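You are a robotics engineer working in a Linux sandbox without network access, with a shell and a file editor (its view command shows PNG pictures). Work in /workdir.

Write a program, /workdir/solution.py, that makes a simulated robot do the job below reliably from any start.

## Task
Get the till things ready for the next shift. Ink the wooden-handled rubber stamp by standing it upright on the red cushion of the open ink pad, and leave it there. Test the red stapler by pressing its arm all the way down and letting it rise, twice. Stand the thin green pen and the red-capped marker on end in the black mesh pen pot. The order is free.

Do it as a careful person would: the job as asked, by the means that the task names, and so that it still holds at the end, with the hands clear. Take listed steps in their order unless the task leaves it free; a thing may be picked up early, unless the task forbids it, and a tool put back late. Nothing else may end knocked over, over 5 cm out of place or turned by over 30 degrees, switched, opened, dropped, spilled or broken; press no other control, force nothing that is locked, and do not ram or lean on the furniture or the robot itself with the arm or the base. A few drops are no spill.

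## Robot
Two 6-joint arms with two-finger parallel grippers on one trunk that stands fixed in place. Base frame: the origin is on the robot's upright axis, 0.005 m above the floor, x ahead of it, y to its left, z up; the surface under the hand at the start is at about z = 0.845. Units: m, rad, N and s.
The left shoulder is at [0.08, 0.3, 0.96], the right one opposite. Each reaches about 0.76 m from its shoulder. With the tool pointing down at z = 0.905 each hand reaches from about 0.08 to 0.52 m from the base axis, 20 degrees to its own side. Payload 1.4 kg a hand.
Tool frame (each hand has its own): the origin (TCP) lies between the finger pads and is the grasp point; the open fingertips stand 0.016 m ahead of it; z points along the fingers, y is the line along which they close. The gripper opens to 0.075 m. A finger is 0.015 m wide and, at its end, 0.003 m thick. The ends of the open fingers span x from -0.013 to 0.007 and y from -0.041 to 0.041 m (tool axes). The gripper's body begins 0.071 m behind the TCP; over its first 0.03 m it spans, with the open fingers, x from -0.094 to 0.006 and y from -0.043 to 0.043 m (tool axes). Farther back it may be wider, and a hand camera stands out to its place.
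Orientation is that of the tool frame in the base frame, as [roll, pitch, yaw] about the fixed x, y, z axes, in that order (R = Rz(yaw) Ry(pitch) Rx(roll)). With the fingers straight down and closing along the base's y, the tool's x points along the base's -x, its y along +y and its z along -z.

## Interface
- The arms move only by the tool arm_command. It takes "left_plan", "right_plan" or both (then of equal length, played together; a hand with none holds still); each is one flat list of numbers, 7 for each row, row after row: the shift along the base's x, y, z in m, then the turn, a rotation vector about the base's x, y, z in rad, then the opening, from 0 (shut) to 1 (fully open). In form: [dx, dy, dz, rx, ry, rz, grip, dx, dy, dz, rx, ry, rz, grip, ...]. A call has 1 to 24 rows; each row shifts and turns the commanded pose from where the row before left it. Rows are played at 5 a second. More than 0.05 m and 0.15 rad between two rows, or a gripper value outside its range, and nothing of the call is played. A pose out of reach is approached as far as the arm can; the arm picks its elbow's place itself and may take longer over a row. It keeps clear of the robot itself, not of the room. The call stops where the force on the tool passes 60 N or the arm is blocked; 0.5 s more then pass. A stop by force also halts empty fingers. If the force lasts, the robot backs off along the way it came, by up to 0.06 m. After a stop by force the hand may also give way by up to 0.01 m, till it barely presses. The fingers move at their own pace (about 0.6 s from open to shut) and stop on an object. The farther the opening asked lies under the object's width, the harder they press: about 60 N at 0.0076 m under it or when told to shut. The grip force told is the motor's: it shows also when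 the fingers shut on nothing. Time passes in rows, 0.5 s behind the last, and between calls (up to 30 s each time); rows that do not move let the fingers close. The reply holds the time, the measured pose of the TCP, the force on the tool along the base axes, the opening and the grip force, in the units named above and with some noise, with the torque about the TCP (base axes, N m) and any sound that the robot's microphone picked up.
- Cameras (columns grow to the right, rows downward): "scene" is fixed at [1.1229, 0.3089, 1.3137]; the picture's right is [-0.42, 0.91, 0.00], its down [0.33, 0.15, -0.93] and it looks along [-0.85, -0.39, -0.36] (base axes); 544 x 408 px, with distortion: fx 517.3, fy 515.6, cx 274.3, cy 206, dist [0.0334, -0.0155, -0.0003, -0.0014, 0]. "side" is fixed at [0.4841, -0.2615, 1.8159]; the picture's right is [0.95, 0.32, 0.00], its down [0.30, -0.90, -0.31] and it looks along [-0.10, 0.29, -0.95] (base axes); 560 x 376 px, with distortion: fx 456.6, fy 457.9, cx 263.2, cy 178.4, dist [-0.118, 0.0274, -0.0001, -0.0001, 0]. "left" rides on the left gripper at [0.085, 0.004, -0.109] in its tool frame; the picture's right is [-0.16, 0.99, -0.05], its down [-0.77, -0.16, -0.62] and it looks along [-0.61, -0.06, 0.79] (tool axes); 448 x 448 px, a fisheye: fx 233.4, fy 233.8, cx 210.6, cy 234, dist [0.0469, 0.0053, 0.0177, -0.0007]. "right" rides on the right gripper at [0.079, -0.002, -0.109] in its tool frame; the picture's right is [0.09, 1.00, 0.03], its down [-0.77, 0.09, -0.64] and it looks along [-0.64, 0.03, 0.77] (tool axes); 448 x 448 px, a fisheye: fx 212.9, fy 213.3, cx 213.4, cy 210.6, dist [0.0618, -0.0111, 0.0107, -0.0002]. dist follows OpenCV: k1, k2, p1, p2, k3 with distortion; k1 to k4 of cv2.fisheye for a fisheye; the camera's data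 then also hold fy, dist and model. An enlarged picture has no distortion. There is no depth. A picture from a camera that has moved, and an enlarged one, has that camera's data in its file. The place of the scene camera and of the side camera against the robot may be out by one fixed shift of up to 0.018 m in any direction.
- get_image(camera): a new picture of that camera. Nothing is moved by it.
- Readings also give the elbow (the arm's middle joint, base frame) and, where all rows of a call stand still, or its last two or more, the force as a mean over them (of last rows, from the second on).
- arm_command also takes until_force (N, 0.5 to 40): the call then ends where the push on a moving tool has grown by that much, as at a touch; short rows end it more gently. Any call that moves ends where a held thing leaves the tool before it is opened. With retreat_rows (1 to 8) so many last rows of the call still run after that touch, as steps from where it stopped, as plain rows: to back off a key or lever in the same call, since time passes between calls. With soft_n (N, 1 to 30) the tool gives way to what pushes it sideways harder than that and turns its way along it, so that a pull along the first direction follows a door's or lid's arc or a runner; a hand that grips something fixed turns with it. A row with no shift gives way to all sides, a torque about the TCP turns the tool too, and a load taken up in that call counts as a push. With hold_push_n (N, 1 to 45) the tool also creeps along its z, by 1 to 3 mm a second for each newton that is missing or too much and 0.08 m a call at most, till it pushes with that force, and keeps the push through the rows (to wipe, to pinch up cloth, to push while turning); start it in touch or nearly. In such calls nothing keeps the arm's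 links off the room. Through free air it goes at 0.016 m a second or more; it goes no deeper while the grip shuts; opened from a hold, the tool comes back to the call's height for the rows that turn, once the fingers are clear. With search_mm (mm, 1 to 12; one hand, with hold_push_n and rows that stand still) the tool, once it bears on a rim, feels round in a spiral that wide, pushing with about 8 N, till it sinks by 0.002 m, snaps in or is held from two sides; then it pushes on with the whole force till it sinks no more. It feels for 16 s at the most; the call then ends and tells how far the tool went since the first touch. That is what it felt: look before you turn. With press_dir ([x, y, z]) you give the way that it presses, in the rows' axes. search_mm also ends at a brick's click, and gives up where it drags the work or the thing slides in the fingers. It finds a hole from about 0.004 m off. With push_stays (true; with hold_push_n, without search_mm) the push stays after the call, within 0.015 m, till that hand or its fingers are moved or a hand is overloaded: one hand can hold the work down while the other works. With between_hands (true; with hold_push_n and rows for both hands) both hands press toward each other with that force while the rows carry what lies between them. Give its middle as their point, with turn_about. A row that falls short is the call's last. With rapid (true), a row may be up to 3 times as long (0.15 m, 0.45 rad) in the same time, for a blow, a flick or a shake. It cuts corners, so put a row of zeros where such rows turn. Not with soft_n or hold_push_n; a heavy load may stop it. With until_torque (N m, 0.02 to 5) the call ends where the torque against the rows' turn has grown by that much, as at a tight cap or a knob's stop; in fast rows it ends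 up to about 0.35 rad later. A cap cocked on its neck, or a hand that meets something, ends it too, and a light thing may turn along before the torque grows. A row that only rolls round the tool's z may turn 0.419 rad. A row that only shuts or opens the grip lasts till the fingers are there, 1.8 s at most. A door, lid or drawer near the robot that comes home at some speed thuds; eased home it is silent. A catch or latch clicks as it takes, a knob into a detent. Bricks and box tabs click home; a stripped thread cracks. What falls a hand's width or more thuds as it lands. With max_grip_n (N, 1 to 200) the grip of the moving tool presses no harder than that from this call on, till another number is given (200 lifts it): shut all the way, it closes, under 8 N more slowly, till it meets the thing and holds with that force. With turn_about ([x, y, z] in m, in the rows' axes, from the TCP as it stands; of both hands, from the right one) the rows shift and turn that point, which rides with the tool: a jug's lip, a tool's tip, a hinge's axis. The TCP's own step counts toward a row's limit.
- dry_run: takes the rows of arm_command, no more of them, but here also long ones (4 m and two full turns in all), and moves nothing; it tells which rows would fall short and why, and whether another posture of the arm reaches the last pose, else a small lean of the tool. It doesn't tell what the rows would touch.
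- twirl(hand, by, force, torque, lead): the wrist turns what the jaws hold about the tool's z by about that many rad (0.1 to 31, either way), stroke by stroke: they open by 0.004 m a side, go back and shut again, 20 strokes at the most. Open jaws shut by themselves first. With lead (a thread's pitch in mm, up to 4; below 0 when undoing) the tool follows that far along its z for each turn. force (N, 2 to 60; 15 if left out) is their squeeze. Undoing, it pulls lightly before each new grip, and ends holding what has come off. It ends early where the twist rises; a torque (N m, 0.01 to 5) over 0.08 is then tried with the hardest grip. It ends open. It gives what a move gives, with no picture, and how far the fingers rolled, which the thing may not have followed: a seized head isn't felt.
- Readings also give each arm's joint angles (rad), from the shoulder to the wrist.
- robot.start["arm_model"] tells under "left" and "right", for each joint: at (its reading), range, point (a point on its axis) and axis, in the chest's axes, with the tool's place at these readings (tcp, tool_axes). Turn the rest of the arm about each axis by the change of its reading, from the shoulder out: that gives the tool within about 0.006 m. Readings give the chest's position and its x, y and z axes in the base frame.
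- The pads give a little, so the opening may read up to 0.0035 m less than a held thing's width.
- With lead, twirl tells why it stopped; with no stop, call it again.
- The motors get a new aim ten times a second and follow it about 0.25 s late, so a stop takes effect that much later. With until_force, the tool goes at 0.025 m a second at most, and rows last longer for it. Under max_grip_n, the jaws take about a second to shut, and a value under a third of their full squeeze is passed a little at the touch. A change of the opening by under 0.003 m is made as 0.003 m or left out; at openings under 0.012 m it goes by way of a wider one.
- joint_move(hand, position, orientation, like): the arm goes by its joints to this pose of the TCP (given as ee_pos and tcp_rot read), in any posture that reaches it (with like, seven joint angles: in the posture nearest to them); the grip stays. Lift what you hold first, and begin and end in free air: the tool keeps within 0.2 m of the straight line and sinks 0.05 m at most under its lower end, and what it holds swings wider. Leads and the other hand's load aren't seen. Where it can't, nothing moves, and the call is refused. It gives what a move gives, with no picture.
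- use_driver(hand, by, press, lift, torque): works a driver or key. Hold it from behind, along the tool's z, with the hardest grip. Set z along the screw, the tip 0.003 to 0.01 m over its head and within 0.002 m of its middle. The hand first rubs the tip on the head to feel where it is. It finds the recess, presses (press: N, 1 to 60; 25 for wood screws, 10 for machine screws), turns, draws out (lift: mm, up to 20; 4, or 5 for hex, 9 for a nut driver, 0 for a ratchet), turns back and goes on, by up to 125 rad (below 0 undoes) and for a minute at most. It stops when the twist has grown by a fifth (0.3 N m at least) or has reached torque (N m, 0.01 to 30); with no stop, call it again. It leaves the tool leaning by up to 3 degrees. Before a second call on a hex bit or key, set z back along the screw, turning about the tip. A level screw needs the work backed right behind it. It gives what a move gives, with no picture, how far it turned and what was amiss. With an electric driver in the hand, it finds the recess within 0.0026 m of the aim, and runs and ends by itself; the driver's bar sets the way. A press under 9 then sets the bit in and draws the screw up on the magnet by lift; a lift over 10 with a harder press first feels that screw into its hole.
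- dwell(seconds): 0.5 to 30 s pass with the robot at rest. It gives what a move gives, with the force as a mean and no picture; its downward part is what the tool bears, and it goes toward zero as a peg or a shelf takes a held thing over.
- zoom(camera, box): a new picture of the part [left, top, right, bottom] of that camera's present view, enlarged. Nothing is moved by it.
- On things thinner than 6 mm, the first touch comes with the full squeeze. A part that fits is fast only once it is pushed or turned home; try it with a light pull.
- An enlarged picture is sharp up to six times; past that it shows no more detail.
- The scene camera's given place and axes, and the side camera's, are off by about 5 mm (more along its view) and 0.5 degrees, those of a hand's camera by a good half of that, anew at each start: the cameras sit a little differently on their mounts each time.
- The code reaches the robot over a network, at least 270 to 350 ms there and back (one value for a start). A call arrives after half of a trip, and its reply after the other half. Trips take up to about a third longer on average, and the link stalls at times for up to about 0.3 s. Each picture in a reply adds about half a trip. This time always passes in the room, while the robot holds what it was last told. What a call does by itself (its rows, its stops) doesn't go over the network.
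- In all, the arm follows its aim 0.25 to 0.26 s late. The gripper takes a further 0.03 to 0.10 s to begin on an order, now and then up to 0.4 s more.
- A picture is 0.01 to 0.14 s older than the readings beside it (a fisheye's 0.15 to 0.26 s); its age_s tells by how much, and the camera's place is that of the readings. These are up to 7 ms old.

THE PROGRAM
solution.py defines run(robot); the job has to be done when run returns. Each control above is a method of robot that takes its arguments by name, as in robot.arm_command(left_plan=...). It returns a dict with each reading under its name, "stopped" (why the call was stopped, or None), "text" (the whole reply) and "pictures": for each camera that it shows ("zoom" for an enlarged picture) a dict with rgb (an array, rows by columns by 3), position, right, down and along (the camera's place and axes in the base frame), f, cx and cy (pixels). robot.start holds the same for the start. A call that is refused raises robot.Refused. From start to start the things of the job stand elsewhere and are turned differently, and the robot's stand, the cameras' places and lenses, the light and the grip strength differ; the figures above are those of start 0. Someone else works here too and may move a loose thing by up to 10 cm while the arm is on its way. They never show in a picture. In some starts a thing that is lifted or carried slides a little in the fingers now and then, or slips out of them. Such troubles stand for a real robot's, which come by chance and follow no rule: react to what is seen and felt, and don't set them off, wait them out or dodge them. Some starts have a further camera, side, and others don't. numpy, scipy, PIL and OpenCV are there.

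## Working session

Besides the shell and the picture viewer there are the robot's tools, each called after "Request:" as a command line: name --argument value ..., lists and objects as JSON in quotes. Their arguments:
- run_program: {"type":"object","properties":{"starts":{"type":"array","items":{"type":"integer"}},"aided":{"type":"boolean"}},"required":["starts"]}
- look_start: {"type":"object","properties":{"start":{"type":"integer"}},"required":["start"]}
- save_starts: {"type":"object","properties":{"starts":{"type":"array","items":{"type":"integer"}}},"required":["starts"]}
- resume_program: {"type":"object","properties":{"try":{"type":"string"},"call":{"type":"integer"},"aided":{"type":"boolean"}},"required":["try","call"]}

Start 0 reads:
t: 0.0
left_ee_pos: [0.3966, 0.2994, 0.8854]
left_tcp_rot: [3.135, 0.002, 3.133]
left_wrist_force: [-0.9, -1.1, -0.3]
left_torque: [0.02, -0.03, 0.01]
left_finger_gap: 0.0752
left_gripper_force: 0.0
left_joint angles: [0.005, 0.464, 0.0, 1.63, 1.047, 1.578, -0.003]
left_elbow: [0.1979, 0.299, 1.196]
right_ee_pos: [0.3054, -0.3022, 0.884]
right_tcp_rot: [-3.135, 0.0, -3.14]
right_wrist_force: [-0.4, 0.0, -0.3]
right_torque: [0.03, 0.04, -0.01]
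right_finger_gap: 0.0752
right_gripper_force: 0.1
right_joint angles: [-0.003, 0.14, 0.0, 2.068, 0.935, 1.578, -0.005]
right_elbow: [0.117, -0.3001, 1.221]
chest position: [0.0001, 0.0001, 0.9602]
chest axes: [[1.0, 0.0, 0.0], [0.0, 1.0, 0.0], [0.0, 0.0, 1.0]]
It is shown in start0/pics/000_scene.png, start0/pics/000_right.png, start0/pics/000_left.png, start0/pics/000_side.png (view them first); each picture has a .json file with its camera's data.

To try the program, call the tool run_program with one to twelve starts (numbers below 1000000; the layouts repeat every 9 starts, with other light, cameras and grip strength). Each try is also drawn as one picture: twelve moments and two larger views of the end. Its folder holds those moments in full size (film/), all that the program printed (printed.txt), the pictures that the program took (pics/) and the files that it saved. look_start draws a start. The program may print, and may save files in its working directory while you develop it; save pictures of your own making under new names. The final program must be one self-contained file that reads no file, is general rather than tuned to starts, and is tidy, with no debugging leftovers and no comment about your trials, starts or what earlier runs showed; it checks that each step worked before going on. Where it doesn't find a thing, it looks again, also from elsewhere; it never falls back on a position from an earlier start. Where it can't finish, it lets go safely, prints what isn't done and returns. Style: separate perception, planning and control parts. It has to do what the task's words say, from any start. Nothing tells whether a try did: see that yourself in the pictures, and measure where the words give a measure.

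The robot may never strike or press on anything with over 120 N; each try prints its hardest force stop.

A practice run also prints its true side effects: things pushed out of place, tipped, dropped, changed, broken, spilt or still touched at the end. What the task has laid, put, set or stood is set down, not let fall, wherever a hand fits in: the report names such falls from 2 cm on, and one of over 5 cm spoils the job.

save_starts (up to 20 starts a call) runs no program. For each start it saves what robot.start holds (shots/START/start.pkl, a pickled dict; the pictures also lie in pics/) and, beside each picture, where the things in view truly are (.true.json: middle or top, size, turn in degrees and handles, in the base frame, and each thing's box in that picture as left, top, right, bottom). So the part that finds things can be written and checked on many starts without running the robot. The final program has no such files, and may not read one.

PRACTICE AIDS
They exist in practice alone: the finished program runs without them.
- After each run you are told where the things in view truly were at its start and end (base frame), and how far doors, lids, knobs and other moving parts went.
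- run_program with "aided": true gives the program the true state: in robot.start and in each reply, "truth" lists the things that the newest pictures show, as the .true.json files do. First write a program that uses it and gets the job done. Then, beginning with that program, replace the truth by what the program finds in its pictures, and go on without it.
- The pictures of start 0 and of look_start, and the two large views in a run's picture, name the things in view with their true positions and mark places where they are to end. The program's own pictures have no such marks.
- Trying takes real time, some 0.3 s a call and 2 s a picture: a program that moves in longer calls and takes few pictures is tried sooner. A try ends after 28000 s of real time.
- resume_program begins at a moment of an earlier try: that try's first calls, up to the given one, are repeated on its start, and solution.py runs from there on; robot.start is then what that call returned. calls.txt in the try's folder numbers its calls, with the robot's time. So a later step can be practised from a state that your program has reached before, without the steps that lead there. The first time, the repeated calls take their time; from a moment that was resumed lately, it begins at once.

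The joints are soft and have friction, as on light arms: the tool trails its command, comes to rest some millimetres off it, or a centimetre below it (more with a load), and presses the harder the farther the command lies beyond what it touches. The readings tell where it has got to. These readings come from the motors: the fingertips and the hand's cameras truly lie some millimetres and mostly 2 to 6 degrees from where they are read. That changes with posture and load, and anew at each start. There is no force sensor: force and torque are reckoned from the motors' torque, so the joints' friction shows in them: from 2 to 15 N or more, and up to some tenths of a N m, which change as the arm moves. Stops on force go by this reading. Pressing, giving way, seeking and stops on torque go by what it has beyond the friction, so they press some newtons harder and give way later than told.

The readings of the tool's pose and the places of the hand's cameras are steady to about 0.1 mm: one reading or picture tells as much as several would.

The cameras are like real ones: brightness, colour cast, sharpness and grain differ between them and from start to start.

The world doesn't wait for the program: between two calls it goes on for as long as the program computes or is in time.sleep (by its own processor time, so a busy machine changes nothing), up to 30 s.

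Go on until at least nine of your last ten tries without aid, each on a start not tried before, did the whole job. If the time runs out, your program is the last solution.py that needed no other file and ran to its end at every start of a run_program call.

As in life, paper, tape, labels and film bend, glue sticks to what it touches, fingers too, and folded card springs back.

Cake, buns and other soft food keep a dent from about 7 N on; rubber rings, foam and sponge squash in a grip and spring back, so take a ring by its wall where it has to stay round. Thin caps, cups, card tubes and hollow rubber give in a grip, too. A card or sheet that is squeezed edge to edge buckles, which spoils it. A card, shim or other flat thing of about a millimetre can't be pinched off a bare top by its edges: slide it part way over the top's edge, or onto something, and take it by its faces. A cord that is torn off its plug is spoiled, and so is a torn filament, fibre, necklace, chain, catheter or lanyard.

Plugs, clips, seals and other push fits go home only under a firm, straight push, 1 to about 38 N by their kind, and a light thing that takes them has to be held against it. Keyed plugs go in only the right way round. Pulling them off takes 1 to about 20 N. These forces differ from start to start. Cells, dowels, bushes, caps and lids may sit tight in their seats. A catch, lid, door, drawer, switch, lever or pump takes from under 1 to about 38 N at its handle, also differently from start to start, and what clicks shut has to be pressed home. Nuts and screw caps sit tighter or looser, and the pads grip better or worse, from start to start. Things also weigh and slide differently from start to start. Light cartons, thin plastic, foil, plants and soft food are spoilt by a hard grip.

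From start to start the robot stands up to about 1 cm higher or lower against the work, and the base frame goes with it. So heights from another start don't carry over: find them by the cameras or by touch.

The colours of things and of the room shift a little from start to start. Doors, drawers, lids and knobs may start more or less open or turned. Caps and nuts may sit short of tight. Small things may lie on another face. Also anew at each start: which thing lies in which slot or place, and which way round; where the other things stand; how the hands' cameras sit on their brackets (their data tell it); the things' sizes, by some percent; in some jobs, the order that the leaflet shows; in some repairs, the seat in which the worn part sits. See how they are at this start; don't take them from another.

```bash
cd /workdir; ls -laR . | head -50; cat start0/pics/*.json; nproc; free -g; python3 -c "import sys, cv2, scipy, numpy; print(sys.version, cv2.__version__, scipy.__version__, numpy.__version__)"; pip list 2>/dev/null
```

```text
.:
total 16
drwxr-xr-x  4 agent agent 4096 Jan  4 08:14 .
drwxr-xr-x 22 root  root  4096 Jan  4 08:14 ..
drwxr-xr-x  2 agent agent 4096 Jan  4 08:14 pics
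drwxr-xr-x  3 agent agent 4096 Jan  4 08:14 start0

./pics:
total 8
drwxr-xr-x 2 agent agent 4096 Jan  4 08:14 .
drwxr-xr-x 4 agent agent 4096 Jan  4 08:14 ..

./start0:
total 12
drwxr-xr-x 3 agent agent 4096 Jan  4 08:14 .
drwxr-xr-x 4 agent agent 4096 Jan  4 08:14 ..
drwxr-xr-x 2 agent agent 4096 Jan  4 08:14 pics

./start0/pics:
total 1228
drwxr-xr-x 2 agent agent   4096 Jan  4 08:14 .
drwxr-xr-x 3 agent agent   4096 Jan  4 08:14 ..
-rw-r--r-- 1 agent agent    274 Jan  1  1970 000_left.json
-rw-r--r-- 1 agent agent 270399 Jan  1  1970 000_left.png
-rw-r--r-- 1 agent agent    274 Jan  1  1970 000_right.json
-rw-r--r-- 1 agent agent 270484 Jan  1  1970 000_right.png
-rw-r--r-- 1 agent agent    278 Jan  1  1970 000_scene.json
-rw-r--r-- 1 agent agent 327841 Jan  1  1970 000_scene.png
-rw-r--r-- 1 agent agent    277 Jan  1  1970 000_side.json
-rw-r--r-- 1 agent agent 348421 Jan  1  1970 000_side.png
{"position": [0.3107, 0.3025, 0.9947], "right": [0.1738, 0.983, 0.0591], "down": [0.7681, -0.1728, 0.6165], "along": [0.6163, -0.0618, -0.7851], "f": 233.4, "cx": 210.6, "cy": 234.0, "fy": 233.8, "dist": [0.0469, 0.0053, 0.0177, -0.0007], "model": "fisheye", "age_s": 0.214}{"position": [0.2256, -0.3033, 0.9938], "right": [-0.089, 0.9953, -0.039], "down": [0.7644, 0.0934, 0.6379], "along": [0.6385, 0.027, -0.7691], "f": 212.9, "cx": 213.4, "cy": 210.6, "fy": 213.3, "dist": [0.0618, -0.0111, 0.0107, -0.0002], "model": "fisheye", "age_s": 0.172}{"position": [1.1229, 0.3089, 1.3137], "right": [-0.4173, 0.9088, 0.0], "down": [0.3282, 0.1507, -0.9325], "along": [-0.8474, -0.3892, -0.3611], "f": 517.3, "cx": 274.3, "cy": 206.0, "fy": 515.6, "dist": [0.0334, -0.0155, -0.0003, -0.0014, 0], "model": "radial", "age_s": 0.069}{"position": [0.4841, -0.2615, 1.8159], "right": [0.9478, 0.3187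, 0.0], "down": [0.3035, -0.9026, -0.3054], "along": [-0.0973, 0.2895, -0.9522], "f": 456.6, "cx": 263.2, "cy": 178.4, "fy": 457.9, "dist": [-0.118, 0.0274, -0.0001, -0.0001, 0], "model": "radial", "age_s": 0.086}2
               total        used        free      shared  buff/cache   available
Mem:               3           0           3           0           0           3
Swap:              0           0           0
3.13.15 (main, Aug  5 2026, 12:25:43) [GCC 15.3.0] 4.12.0 1.16.1 2.3.5
```

View /workdir/start0/pics/000_scene.png

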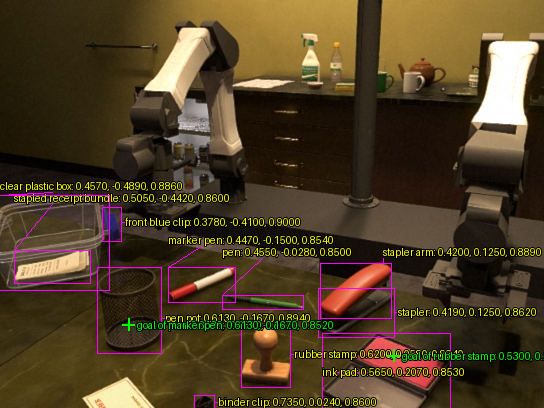

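View /workdir/start0/pics/000_side.png

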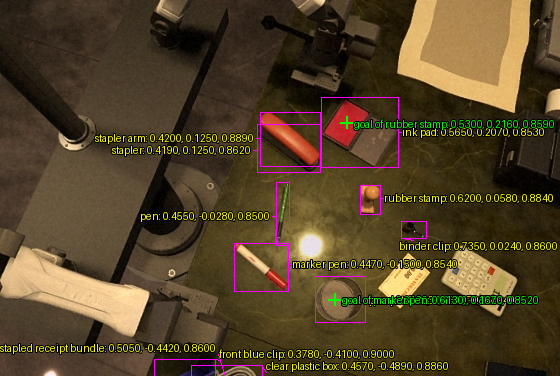

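View /workdir/start0/pics/000_left.png

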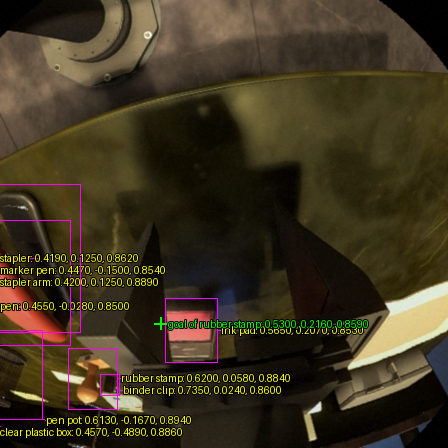

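View /workdir/start0/pics/000_right.png

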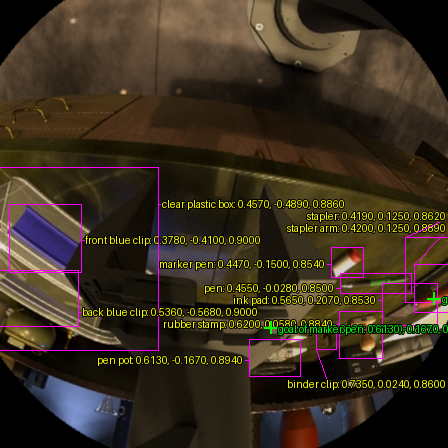

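Request:
save_starts --starts '[0,1,2,3,4,5,6,7,8,9,10,11,12,13,14,15,16,17,18,19]'

```text
shots/0: start.pkl, pics/000_scene.true.json, pics/000_right.true.json, pics/000_left.true.json, pics/000_side.true.json
shots/1: start.pkl, pics/000_scene.true.json, pics/000_right.true.json, pics/000_left.true.json, pics/000_side.true.json
shots/2: start.pkl, pics/000_scene.true.json, pics/000_right.true.json, pics/000_left.true.json, pics/000_side.true.json
shots/3: start.pkl, pics/000_scene.true.json, pics/000_right.true.json, pics/000_left.true.json, pics/000_side.true.json
shots/4: start.pkl, pics/000_scene.true.json, pics/000_right.true.json, pics/000_left.true.json, pics/000_side.true.json
shots/5: start.pkl, pics/000_scene.true.json, pics/000_right.true.json, pics/000_left.true.json, pics/000_side.true.json
shots/6: start.pkl, pics/000_scene.true.json, pics/000_right.true.json, pics/000_left.true.json, pics/000_side.true.json
shots/7: start.pkl, pics/000_scene.true.json, pics/000_right.true.json, pics/000_left.true.json, pics/000_side.true.json
shots/8: start.pkl, pics/000_scene.true.json, pics/000_right.true.json, pics/000_left.true.json, pics/000_side.true.json
shots/9: start.pkl, pics/000_scene.true.json, pics/000_right.true.json, pics/000_left.true.json, pics/000_side.true.json
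shots/10: start.pkl, pics/000_scene.true.json, pics/000_right.true.json, pics/000_left.true.json, pics/000_side.true.json
shots/11: start.pkl, pics/000_scene.true.json, pics/000_right.true.json, pics/000_left.true.json, pics/000_side.true.json
shots/12: start.pkl, pics/000_scene.true.json, pics/000_right.true.json, pics/000_left.true.json, pics/000_side.true.json
shots/13: start.pkl, pics/000_scene.true.json, pics/000_right.true.json, pics/000_left.true.json, pics/000_side.true.json
shots/14: start.pkl, pics/000_scene.true.json, pics/000_right.true.json, pics/000_left.true.json, pics/000_side.true.json
shots/15: start.pkl, pics/000_scene.true.json, pics/000_right.true.json, pics/000_left.true.json, pics/000_side.true.json
shots/16: start.pkl, pics/000_scene.true.json, pics/000_right.true.json, pics/000_left.true.json, pics/000_side.true.json
shots/17: start.pkl, pics/000_scene.true.json, pics/000_right.true.json, pics/000_left.true.json, pics/000_side.true.json
shots/18: start.pkl, pics/000_scene.true.json, pics/000_right.true.json, pics/000_left.true.json, pics/000_side.true.json
shots/19: start.pkl, pics/000_scene.true.json, pics/000_right.true.json, pics/000_left.true.json, pics/000_side.true.json
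```

```bash
cd /workdir; ls shots/0/pics; cat shots/0/pics/000_scene.true.json; echo; cat shots/0/pics/000_side.true.json; python3 -c "
import pickle
s=pickle.load(open('shots/0/start.pkl','rb'))
for k,v in s.items():
    if k=='pictures':
        for c,p in v.items(): print(c,{a:(b if a!='rgb' else b.shape) for a,b in p.items()})
    else: print(k,repr(v))
"; python3 -c "help('modules')" 2>/dev/null | tail -80; which gcc g++ cc
```

```text
000_left.json
000_left.png
000_left.true.json
000_right.json
000_right.png
000_right.true.json
000_scene.json
000_scene.png
000_scene.true.json
000_side.json
000_side.png
000_side.true.json
{"time_s": 0.0, "things": [{"name": "rubber stamp", "centre": [0.62, 0.058, 0.884], "size": [0.062, 0.032, 0.078], "yaw": -76.0, "tilt": 0, "foot_top_z": [0.845, 0.923], "handles": [[0.62, 0.058, 0.906]], "box": [241, 327, 290, 387]}, {"name": "ink pad", "top": [0.53, 0.216, 0.859], "size": [0.096, 0.058], "yaw": -105.0}, {"name": "pen", "centre": [0.455, -0.028, 0.85], "size": [0.141, 0.012, 0.01], "yaw": -82.0, "tilt": 0, "foot_top_z": [0.845, 0.855], "box": [222, 295, 303, 309]}, {"name": "pen pot", "centre": [0.613, -0.167, 0.894], "size": [0.079, 0.079, 0.097], "yaw": -99.0, "tilt": 0, "foot_top_z": [0.845, 0.942], "box": [97, 267, 161, 353]}, {"name": "stapler arm", "centre": [0.42, 0.125, 0.889], "handles": [[0.379, 0.141, 0.905]], "moves": "turns", "axis": [-0.36, -0.93, 0.0], "pivot": [0.478, 0.102, 0.871], "now": -0.0, "shut_open": [0.0, 9.0], "box": [320, 263, 391, 318]}, {"name": "marker pen", "centre": [0.447, -0.15, 0.854], "size": [0.134, 0.02, 0.018], "yaw": -22.0, "tilt": 0, "foot_top_z": [0.845, 0.863], "box": [168, 267, 235, 302]}, {"name": "front blue clip", "centre": [0.378, -0.41, 0.9], "handles": [[0.381, -0.414, 0.892]], "moves":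 "turns", "axis": [-0.71, -0.71, 0.0], "pivot": [0.383, -0.415, 0.913], "now": 160.0, "shut_open": [0.0, 160.0], "box": [102, 207, 121, 241]}, {"name": "ink pad", "centre": [0.565, 0.207, 0.853], "size": [0.11, 0.144, 0.016], "yaw": -105.0, "tilt": 0, "foot_top_z": [0.845, 0.861], "box": [322, 333, 450, 414]}, {"name": "stapler", "centre": [0.419, 0.125, 0.862], "size": [0.162, 0.041, 0.035], "yaw": -21.0, "tilt": 0, "foot_top_z": [0.845, 0.88], "box": [318, 288, 394, 337]}, {"name": "stapled receipt bundle", "centre": [0.505, -0.442, 0.86], "size": [0.081, 0.128, 0.023], "yaw": -138.0, "tilt": 0, "foot_top_z": [0.849, 0.872], "box": [14, 250, 90, 283]}, {"name": "clear plastic box", "centre": [0.457, -0.489, 0.886], "size": [0.268, 0.192, 0.082], "yaw": -135.0, "tilt": 0, "foot_top_z": [0.845, 0.927], "box": [-4, 195, 109, 290]}, {"name": "back blue clip", "centre": [0.536, -0.568, 0.9], "handles": [[0.532, -0.565, 0.892]], "moves": "turns", "axis": [0.71, 0.71, 0.0], "pivot": [0.53, -0.563, 0.913], "now": 160.0, "shut_open": [0.0, 160.0]}, {"name": "binder clip", "centre": [0.735, 0.024, 0.86], "size": [0.031, 0.051, 0.016], "yaw": -10.0, "tilt": 90, "foot_top_z": [0.845, 0.876], "box": [194, 395, 214, 414]}]}
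{"time_s": 0.0, "things": [{"name": "rubber stamp", "centre": [0.62, 0.058, 0.884], "size": [0.062, 0.032, 0.078], "yaw": -76.0, "tilt": 0, "foot_top_z": [0.845, 0.923], "handles": [[0.62, 0.058, 0.906]], "box": [360, 185, 380, 214]}, {"name": "ink pad", "top": [0.53, 0.216, 0.859], "size": [0.096, 0.058], "yaw": -105.0}, {"name": "pen", "centre": [0.455, -0.028, 0.85], "size": [0.141, 0.012, 0.01], "yaw": -82.0, "tilt": 0, "foot_top_z": [0.845, 0.855], "box": [276, 182, 289, 245]}, {"name": "pen pot", "centre": [0.613, -0.167, 0.894], "size": [0.079, 0.079, 0.097], "yaw": -99.0, "tilt": 0, "foot_top_z": [0.845, 0.942], "box": [315, 276, 365, 322]}, {"name": "stapler arm", "centre": [0.42, 0.125, 0.889], "handles": [[0.379, 0.141, 0.905]], "moves": "turns", "axis": [-0.36, -0.93, 0.0], "pivot": [0.478, 0.102, 0.871], "now": -0.0, "shut_open": [0.0, 9.0], "box": [260, 112, 320, 166]}, {"name": "marker pen", "centre": [0.447, -0.15, 0.854], "size": [0.134, 0.02, 0.018], "yaw": -22.0, "tilt": 0, "foot_top_z": [0.845, 0.863], "box": [234, 243, 288, 291]}, {"name": "front blue clip", "centre": [0.378, -0.41, 0.9], "handles": [[0.381, -0.414, 0.892]], "moves": "turns", "axis": [-0.71, -0.71, 0.0], "pivot": [0.383, -0.415, 0.913], "now": 160.0, "shut_open": [0.0, 160.0], "box": [154, 359, 215, 389]}, {"name": "ink pad", "centre": [0.565, 0.207, 0.853], "size": [0.11, 0.144, 0.016], "yaw": -105.0, "tilt": 0, "foot_top_z": [0.845, 0.861], "box": [321, 97, 398, 167]}, {"name": "stapler", "centre": [0.419, 0.125, 0.862], "size": [0.162, 0.041, 0.035], "yaw": -21.0, "tilt": 0, "foot_top_z": [0.845, 0.88], "box": [257, 124, 320, 172]}, {"name": "stapled receipt bundle", "centre": [0.505, -0.442, 0.86], "size": [0.081, 0.128, 0.023], "yaw": -138.0, "tilt": 0, "foot_top_z": [0.849, 0.872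], "box": [227, 383, 251, 390]}, {"name": "clear plastic box", "centre": [0.457, -0.489, 0.886], "size": [0.268, 0.192, 0.082], "yaw": -135.0, "tilt": 0, "foot_top_z": [0.845, 0.927], "box": [191, 365, 262, 390]}, {"name": "back blue clip", "centre": [0.536, -0.568, 0.9], "handles": [[0.532, -0.565, 0.892]], "moves": "turns", "axis": [0.71, 0.71, 0.0], "pivot": [0.53, -0.563, 0.913], "now": 160.0, "shut_open": [0.0, 160.0]}, {"name": "binder clip", "centre": [0.735, 0.024, 0.86], "size": [0.031, 0.051, 0.016], "yaw": -10.0, "tilt": 90, "foot_top_z": [0.845, 0.876], "box": [401, 221, 426, 238]}]}stopped None
text 't: 0.0\nleft_ee_pos: [0.3966, 0.2994, 0.8854]\nleft_tcp_rot: [3.135, 0.002, 3.133]\nleft_wrist_force: [-0.9, -1.1, -0.3]\nleft_torque: [0.02, -0.03, 0.01]\nleft_finger_gap: 0.0752\nleft_gripper_force: 0.0\nleft_joint angles: [0.005, 0.464, 0.0, 1.63, 1.047, 1.578, -0.003]\nleft_elbow: [0.1979, 0.299, 1.196]\nright_ee_pos: [0.3054, -0.3022, 0.884]\nright_tcp_rot: [-3.135, 0.0, -3.14]\nright_wrist_force: [-0.4, 0.0, -0.3]\nright_torque: [0.03, 0.04, -0.01]\nright_finger_gap: 0.0752\nright_gripper_force: 0.1\nright_joint angles: [-0.003, 0.14, 0.0, 2.068, 0.935, 1.578, -0.005]\nright_elbow: [0.117, -0.3001, 1.221]\nchest position: [0.0001, 0.0001, 0.9602]\nchest axes: [[1.0, 0.0, 0.0], [0.0, 1.0, 0.0], [0.0, 0.0, 1.0]]'
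t 0.0
left_ee_pos [0.3966, 0.2994, 0.8854]
left_tcp_rot [3.135, 0.002, 3.133]
left_wrist_force [-0.9, -1.1, -0.3]
left_torque [0.02, -0.03, 0.01]
left_finger_gap 0.0752
left_gripper_force 0.0
left_joint angles [0.005, 0.464, 0.0, 1.63, 1.047, 1.578, -0.003]
left_elbow [0.1979, 0.299, 1.196]
right_ee_pos [0.3054, -0.3022, 0.884]
right_tcp_rot [-3.135, 0.0, -3.14]
right_wrist_force [-0.4, 0.0, -0.3]
right_torque [0.03, 0.04, -0.01]
right_finger_gap 0.0752
right_gripper_force 0.1
right_joint angles [-0.003, 0.14, 0.0, 2.068, 0.935, 1.578, -0.005]
right_elbow [0.117, -0.3001, 1.221]
chest position [0.0001, 0.0001, 0.9602]
chest axes [[1.0, 0.0, 0.0], [0.0, 1.0, 0.0], [0.0, 0.0, 1.0]]
scene {'position': array([1.1229, 0.3089, 1.3137]), 'right': array([-0.4173,  0.9088,  0.    ]), 'down': array([ 0.3282,  0.1507, -0.9325]), 'along': array([-0.8474, -0.3892, -0.3611]), 'f': 517.3, 'cx': 274.3, 'cy': 206.0, 'fy': 515.6, 'dist': array([ 0.0334, -0.0155, -0.0003, -0.0014,  0.    ]), 'model': 'radial', 'age_s': 0.069, 'rgb': (408, 544, 3)}
right {'position': array([ 0.2256, -0.3033,  0.9938]), 'right': array([-0.089 ,  0.9953, -0.039 ]), 'down': array([0.7644, 0.0934, 0.6379]), 'along': array([ 0.6385,  0.027 , -0.7691]), 'f': 212.9, 'cx': 213.4, 'cy': 210.6, 'fy': 213.3, 'dist': array([ 0.0618, -0.0111,  0.0107, -0.0002]), 'model': 'fisheye', 'age_s': 0.172, 'rgb': (448, 448, 3)}
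left {'position': array([0.3107, 0.3025, 0.9947]), 'right': array([0.1738, 0.983 , 0.0591]), 'down': array([ 0.7681, -0.1728,  0.6165]), 'along': array([ 0.6163, -0.0618, -0.7851]), 'f': 233.4, 'cx': 210.6, 'cy': 234.0, 'fy': 233.8, 'dist': array([ 0.0469,  0.0053,  0.0177, -0.0007]), 'model': 'fisheye', 'age_s': 0.214, 'rgb': (448, 448, 3)}
side {'position': array([ 0.4841, -0.2615,  1.8159]), 'right': array([0.9478, 0.3187, 0.    ]), 'down': array([ 0.3035, -0.9026, -0.3054]), 'along': array([-0.0973,  0.2895, -0.9522]), 'f': 456.6, 'cx': 263.2, 'cy': 178.4, 'fy': 457.9, 'dist': array([-1.18e-01,  2.74e-02, -1.00e-04, -1.00e-04,  0.00e+00]), 'model': 'radial', 'age_s': 0.086, 'rgb': (376, 560, 3)}
arm_model {'left': {'at': [0.00576, 0.46373, 0.0, 1.62979, 1.04667, 1.57795, -0.00367], 'range': [[-2.58309, 3.01942], [-1.53589, 2.05949], [0.0, 0.0], [0.03491, 3.05433], [-1.53589, 1.53589], [0.03491, 3.10669], [-2.05949, 2.05949]], 'point': [[0.06, 0.3, -0.0409], [0.08, 0.2999, 0.0], [0.08, 0.2999, 0.0], [0.1981, 0.2992, 0.2361], [0.4403, 0.2978, 0.1658], [0.4799, 0.2976, 0.0919], [0.4405, 0.2981, 0.0565]], 'axis': [[0.0, 0.0, -1.0], [0.0057, 1.0, 0.0], [0.0, 0.0, 0.0], [0.0057, 1.0, 0.0], [0.0057, 1.0, 0.0], [1.0, -0.0057, 0.0015], [-0.0016, -0.0072, 1.0]], 'slides': [False, False, False, False, False, False, False], 'tcp': [0.3967, 0.2994, -0.0745], 'tool_axes': [[-1.0, 0.0093, -0.0015], [0.0093, 0.9999, 0.0072], [0.0016, 0.0072, -1.0]]}, 'right': {'at': [-0.00384, 0.1391, 0.0, 2.06787, 0.93515, 1.57743, -0.00471], 'range': [[-2.58309, 3.01942], [-1.53589, 2.05949], [0.0, 0.0], [0.03491, 3.05433], [-1.53589, 1.53589], [0.03491, 3.10669], [-2.05949, 2.05949]], 'point': [[0.06, -0.3, -0.0409], [0.08, -0.3001, 0.0], [0.08, -0.3001, 0.0], [0.1166, -0.3002, 0.2615], [0.3493,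 -0.3011, 0.1642], [0.3888, -0.3012, 0.0902], [0.3493, -0.3013, 0.0549]], 'axis': [[0.0, 0.0, 1.0], [0.0038, 1.0, 0.0], [0.0, 0.0, 0.0], [0.0038, 1.0, 0.0], [0.0038, 1.0, 0.0], [-1.0, 0.0038, 0.0005], [-0.0005, -0.0067, -1.0]], 'slides': [False, False, False, False, False, False, False], 'tcp': [0.3052, -0.3022, -0.0761], 'tool_axes': [[-1.0, -0.0009, 0.0005], [-0.0009, 1.0, -0.0067], [-0.0005, -0.0067, -1.0]]}}
__future__          _string             fileinput           resource
__hello__           _strptime           fnmatch             rlcompleter
__phello__          _struct             fractions           robot_link
_abc                _suggestions        fsspec              runpy
_aix_support        _symtable           ftplib              sched
_android_support    _sysconfig          functools           scipy
_apple_support      _sysconfigdata__linux_x86_64-linux-gnu gc                  secrets
_ast                _testbuffer         genericpath         select
_asyncio            _testcapi           getopt              selectors
_bisect             _testclinic         getpass             shelve
_blake2             _testclinic_limited gettext             shlex
_bz2                _testexternalinspection glfw                shutil
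_codecs             _testimportmultiple glob                signal
_codecs_cn          _testinternalcapi   graphlib            site
_codecs_hk          _testlimitedcapi    grp                 smtplib
_codecs_iso2022     _testmultiphase     gzip                socket
_codecs_jp          _testsinglephase    hashlib             socketserver
_codecs_kr          _thread             heapq               sqlite3
_codecs_tw          _threading_local    hmac                sre_compile
_collections        _tokenize           html                sre_constants
_collections_abc    _tracemalloc        http                sre_parse
_colorize           _typing             idlelib             ssl
_compat_pickle      _uuid               imaplib             stat
_compression        _warnings           importlib           statistics
_contextvars        _weakref            importlib_resources string
_csv                _weakrefset         inspect             stringprep
_ctypes             _xxtestfuzz         io                  struct
_ctypes_test        _zoneinfo           ipaddress           subprocess
_curses             abc                 itertools           symtable
_curses_panel       absl                json                sys
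_datetime           antigravity         keyword             sysconfig
_dbm                argparse            linecache           syslog
_decimal            array               locale              tabnanny
_elementtree        ast                 logging             tarfile
_functools          asyncio             lzma                tempfile
_gdbm               atexit              mailbox             termios
_hashlib            base64              marshal             test
_heapq              bdb                 math                textwrap
_imp                binascii            mimetypes           this
_interpchannels     bisect              mmap                threading
_interpqueues       builtins            modulefinder        time
_interpreters       bz2                 mujoco              timeit
_io                 cProfile            multiprocessing     tkinter
_ios_support        calendar            netrc               token
_json               cmath               ntpath              tokenize
_locale             cmd                 nturl2path          tomllib
_lsprof             code                numbers             trace
_lzma               codecs              numpy               traceback
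_markupbase         codeop              opcode              tracemalloc
_md5                collections         operator            tty
_multibytecodec     colorsys            optparse            turtle
_multiprocessing    compileall          os                  turtledemo
_opcode             concurrent          pathlib             types
_opcode_metadata    configparser        pdb                 typing
_operator           contextlib          pickle              typing_extensions
_osx_support        contextvars         pickletools         unicodedata
_pickle             copy                pkgutil             unittest
_posixshmem         copyreg             platform            urllib
_posixsubprocess    csv                 plistlib            uuid
_py_abc             ctypes              poplib              venv
_pydatetime         curses              posix               warnings
_pydecimal          cv2                 posixpath           wave
_pyio               dataclasses         pprint              weakref
_pylong             datetime            profile             webbrowser
_pyrepl             dbm                 pstats              wsgiref
_queue              decimal             pty                 xml
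_random             difflib             pwd                 xmlrpc
_sha1               dis                 py_compile          xxlimited
_sha2               doctest             pyclbr              xxlimited_35
_sha3               email               pydoc               xxsubtype
_signal             encodings           pydoc_data          zipapp
_sitebuiltins       ensurepip           pyexpat             zipfile
_socket             enum                queue               zipimport
_sqlite3            errno               quopri              zipp
_sre                etils               random              zlib
_ssl                faulthandler        re                  zoneinfo

Enter any module name to get more help.  Or, type "modules spam" to search
for modules whose name or summary contain the string "spam".
which: no gcc in (/usr/local/sbin:/usr/local/bin:/usr/sbin:/usr/bin:/sbin:/bin)
which: no g++ in (/usr/local/sbin:/usr/local/bin:/usr/sbin:/usr/bin:/sbin:/bin)
which: no cc in (/usr/local/sbin:/usr/local/bin:/usr/sbin:/usr/bin:/sbin:/bin)
```

```bash
cd /workdir; mkdir -p dev/v; cat > dev/mont.py <<'E'
import pickle,sys,numpy as np,cv2
from PIL import Image
cam=sys.argv[1]; ids=[int(a) for a in sys.argv[3:]]
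ims=[]
for i in ids:
    s=pickle.load(open(f'shots/{i}/start.pkl','rb'))
    if cam in s['pictures']:
        im=np.array(s['pictures'][cam]['rgb']).copy()
    else: im=np.zeros((376,560,3),np.uint8)
    print(i,im.shape,list(s['pictures']))
    cv2.putText(im,str(i),(5,20),0,0.7,(255,255,255),2); ims.append(im)
H=max(i.shape[0] for i in ims);W=max(i.shape[1] for i in ims)
n=3; out=np.zeros((H*((len(ims)+n-1)//n),W*n,3),np.uint8)
for k,im in enumerate(ims): out[k//n*H:k//n*H+im.shape[0],k%n*W:k%n*W+im.shape[1]]=im
Image.fromarray(out).save(sys.argv[2])
E
python3 dev/mont.py scene dev/v/m1.png 0 1 2 3 4 5 6 7 8; python3 dev/mont.py side dev/v/m2.png 0 1 2 3 4 5 6 7 8;python3 dev/mont.py scene dev/v/m3.png 9 10 11 12 13 14 15 16 17
```

```text
0 (408, 544, 3) ['scene', 'right', 'left', 'side']
1 (408, 544, 3) ['scene', 'right', 'left', 'side']
2 (408, 544, 3) ['scene', 'right', 'left', 'side']
3 (408, 544, 3) ['scene', 'right', 'left', 'side']
4 (408, 544, 3) ['scene', 'right', 'left', 'side']
5 (408, 544, 3) ['scene', 'right', 'left', 'side']
6 (408, 544, 3) ['scene', 'right', 'left', 'side']
7 (408, 544, 3) ['scene', 'right', 'left', 'side']
8 (408, 544, 3) ['scene', 'right', 'left', 'side']
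0 (376, 560, 3) ['scene', 'right', 'left', 'side']
1 (376, 560, 3) ['scene', 'right', 'left', 'side']
2 (376, 560, 3) ['scene', 'right', 'left', 'side']
3 (376, 560, 3) ['scene', 'right', 'left', 'side']
4 (376, 560, 3) ['scene', 'right', 'left', 'side']
5 (376, 560, 3) ['scene', 'right', 'left', 'side']
6 (376, 560, 3) ['scene', 'right', 'left', 'side']
7 (376, 560, 3) ['scene', 'right', 'left', 'side']
8 (376, 560, 3) ['scene', 'right', 'left', 'side']
9 (408, 544, 3) ['scene', 'right', 'left', 'side']
10 (408, 544, 3) ['scene', 'right', 'left', 'side']
11 (408, 544, 3) ['scene', 'right', 'left', 'side']
12 (408, 544, 3) ['scene', 'right', 'left', 'side']
13 (408, 544, 3) ['scene', 'right', 'left', 'side']
14 (408, 544, 3) ['scene', 'right', 'left', 'side']
15 (408, 544, 3) ['scene', 'right', 'left', 'side']
16 (408, 544, 3) ['scene', 'right', 'left', 'side']
17 (408, 544, 3) ['scene', 'right', 'left', 'side']
```

View /workdir/dev/v/m1.png

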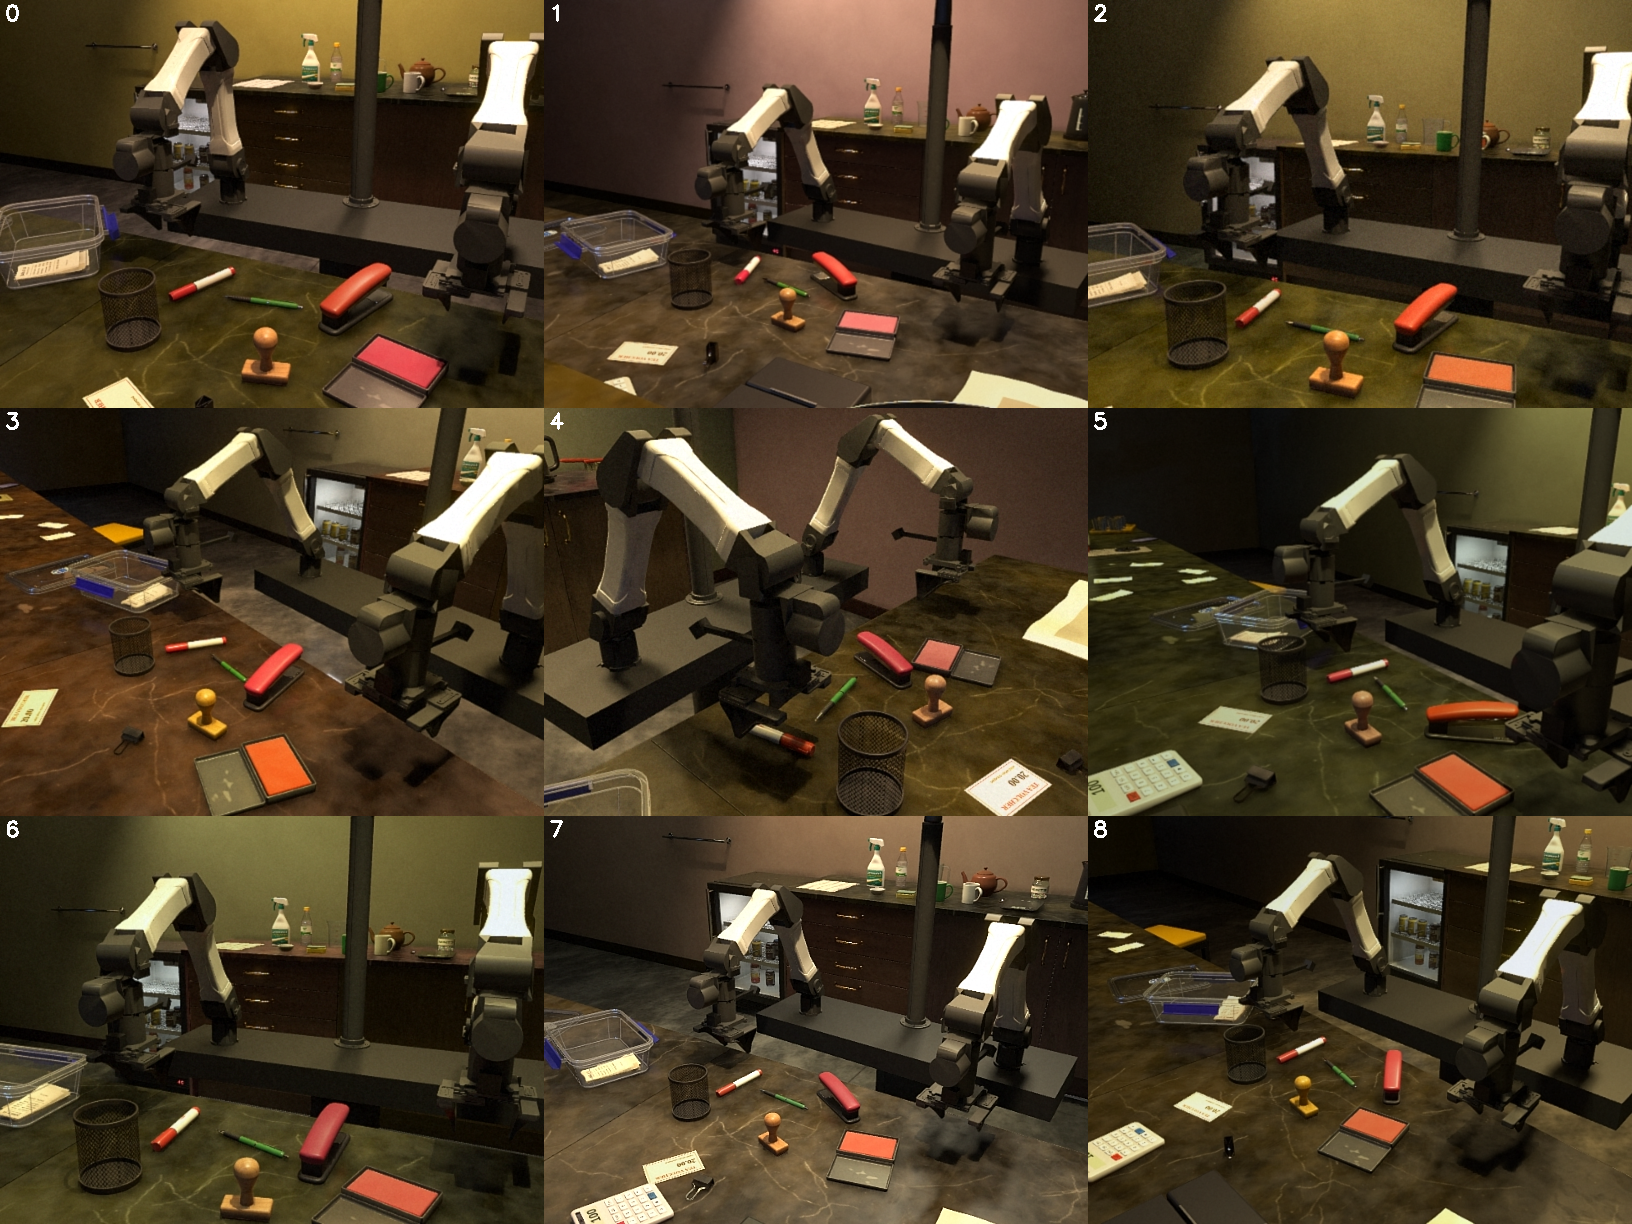

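View /workdir/dev/v/m2.png

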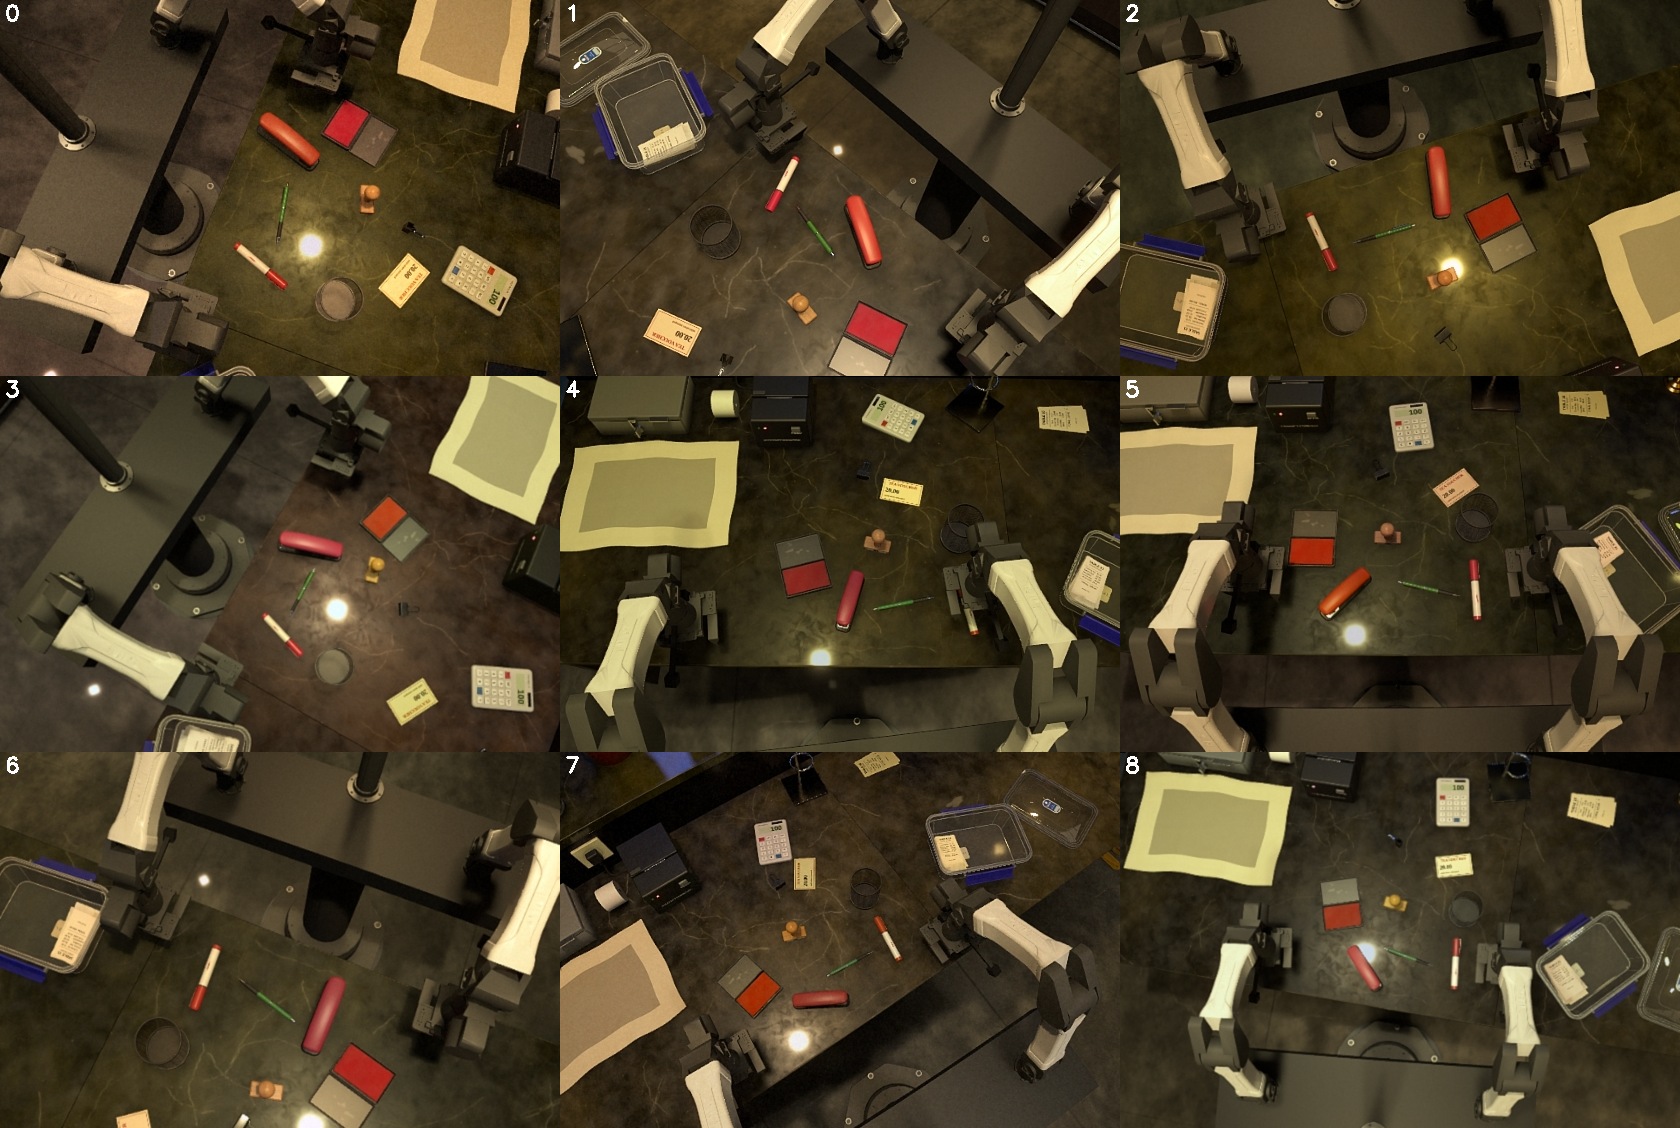

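View /workdir/dev/v/m3.png

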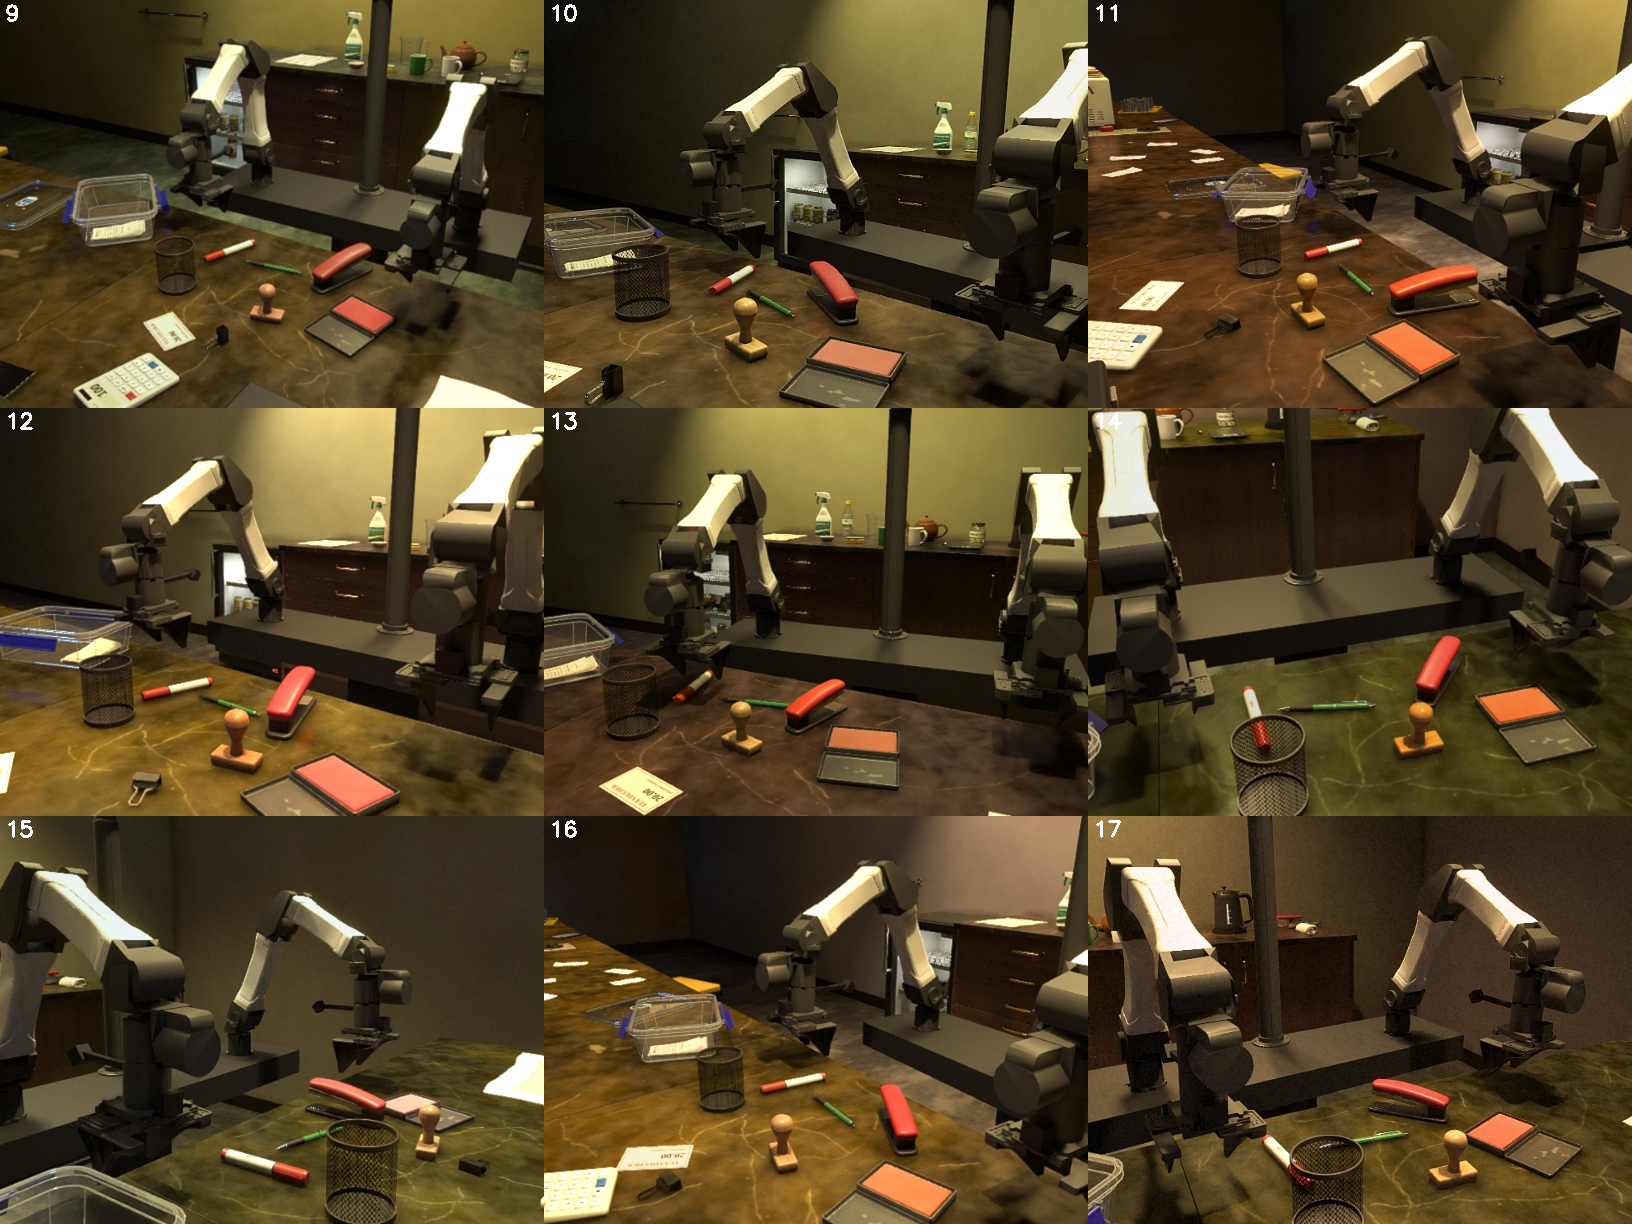

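Request:
save_starts --starts '[20,21,22,23,24,25,26,27,28,29,30,31,32,33,34,35,36,37,38,39]'

```text
shots/20: start.pkl, pics/000_scene.true.json, pics/000_right.true.json, pics/000_left.true.json, pics/000_side.true.json
shots/21: start.pkl, pics/000_scene.true.json, pics/000_right.true.json, pics/000_left.true.json, pics/000_side.true.json
shots/22: start.pkl, pics/000_scene.true.json, pics/000_right.true.json, pics/000_left.true.json, pics/000_side.true.json
shots/23: start.pkl, pics/000_scene.true.json, pics/000_right.true.json, pics/000_left.true.json, pics/000_side.true.json
shots/24: start.pkl, pics/000_scene.true.json, pics/000_right.true.json, pics/000_left.true.json, pics/000_side.true.json
shots/25: start.pkl, pics/000_scene.true.json, pics/000_right.true.json, pics/000_left.true.json, pics/000_side.true.json
shots/26: start.pkl, pics/000_scene.true.json, pics/000_right.true.json, pics/000_left.true.json, pics/000_side.true.json
shots/27: start.pkl, pics/000_scene.true.json, pics/000_right.true.json, pics/000_left.true.json, pics/000_side.true.json
shots/28: start.pkl, pics/000_scene.true.json, pics/000_right.true.json, pics/000_left.true.json, pics/000_side.true.json
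shots/29: start.pkl, pics/000_scene.true.json, pics/000_right.true.json, pics/000_left.true.json, pics/000_side.true.json
shots/30: start.pkl, pics/000_scene.true.json, pics/000_right.true.json, pics/000_left.true.json, pics/000_side.true.json
shots/31: start.pkl, pics/000_scene.true.json, pics/000_right.true.json, pics/000_left.true.json, pics/000_side.true.json
shots/32: start.pkl, pics/000_scene.true.json, pics/000_right.true.json, pics/000_left.true.json, pics/000_side.true.json
shots/33: start.pkl, pics/000_scene.true.json, pics/000_right.true.json, pics/000_left.true.json, pics/000_side.true.json
shots/34: start.pkl, pics/000_scene.true.json, pics/000_right.true.json, pics/000_left.true.json, pics/000_side.true.json
shots/35: start.pkl, pics/000_scene.true.json, pics/000_right.true.json, pics/000_left.true.json, pics/000_side.true.json
shots/36: start.pkl, pics/000_scene.true.json, pics/000_right.true.json, pics/000_left.true.json, pics/000_side.true.json
shots/37: start.pkl, pics/000_scene.true.json, pics/000_right.true.json, pics/000_left.true.json, pics/000_side.true.json
shots/38: start.pkl, pics/000_scene.true.json, pics/000_right.true.json, pics/000_left.true.json, pics/000_side.true.json
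shots/39: start.pkl, pics/000_scene.true.json, pics/000_right.true.json, pics/000_left.true.json, pics/000_side.true.json
```

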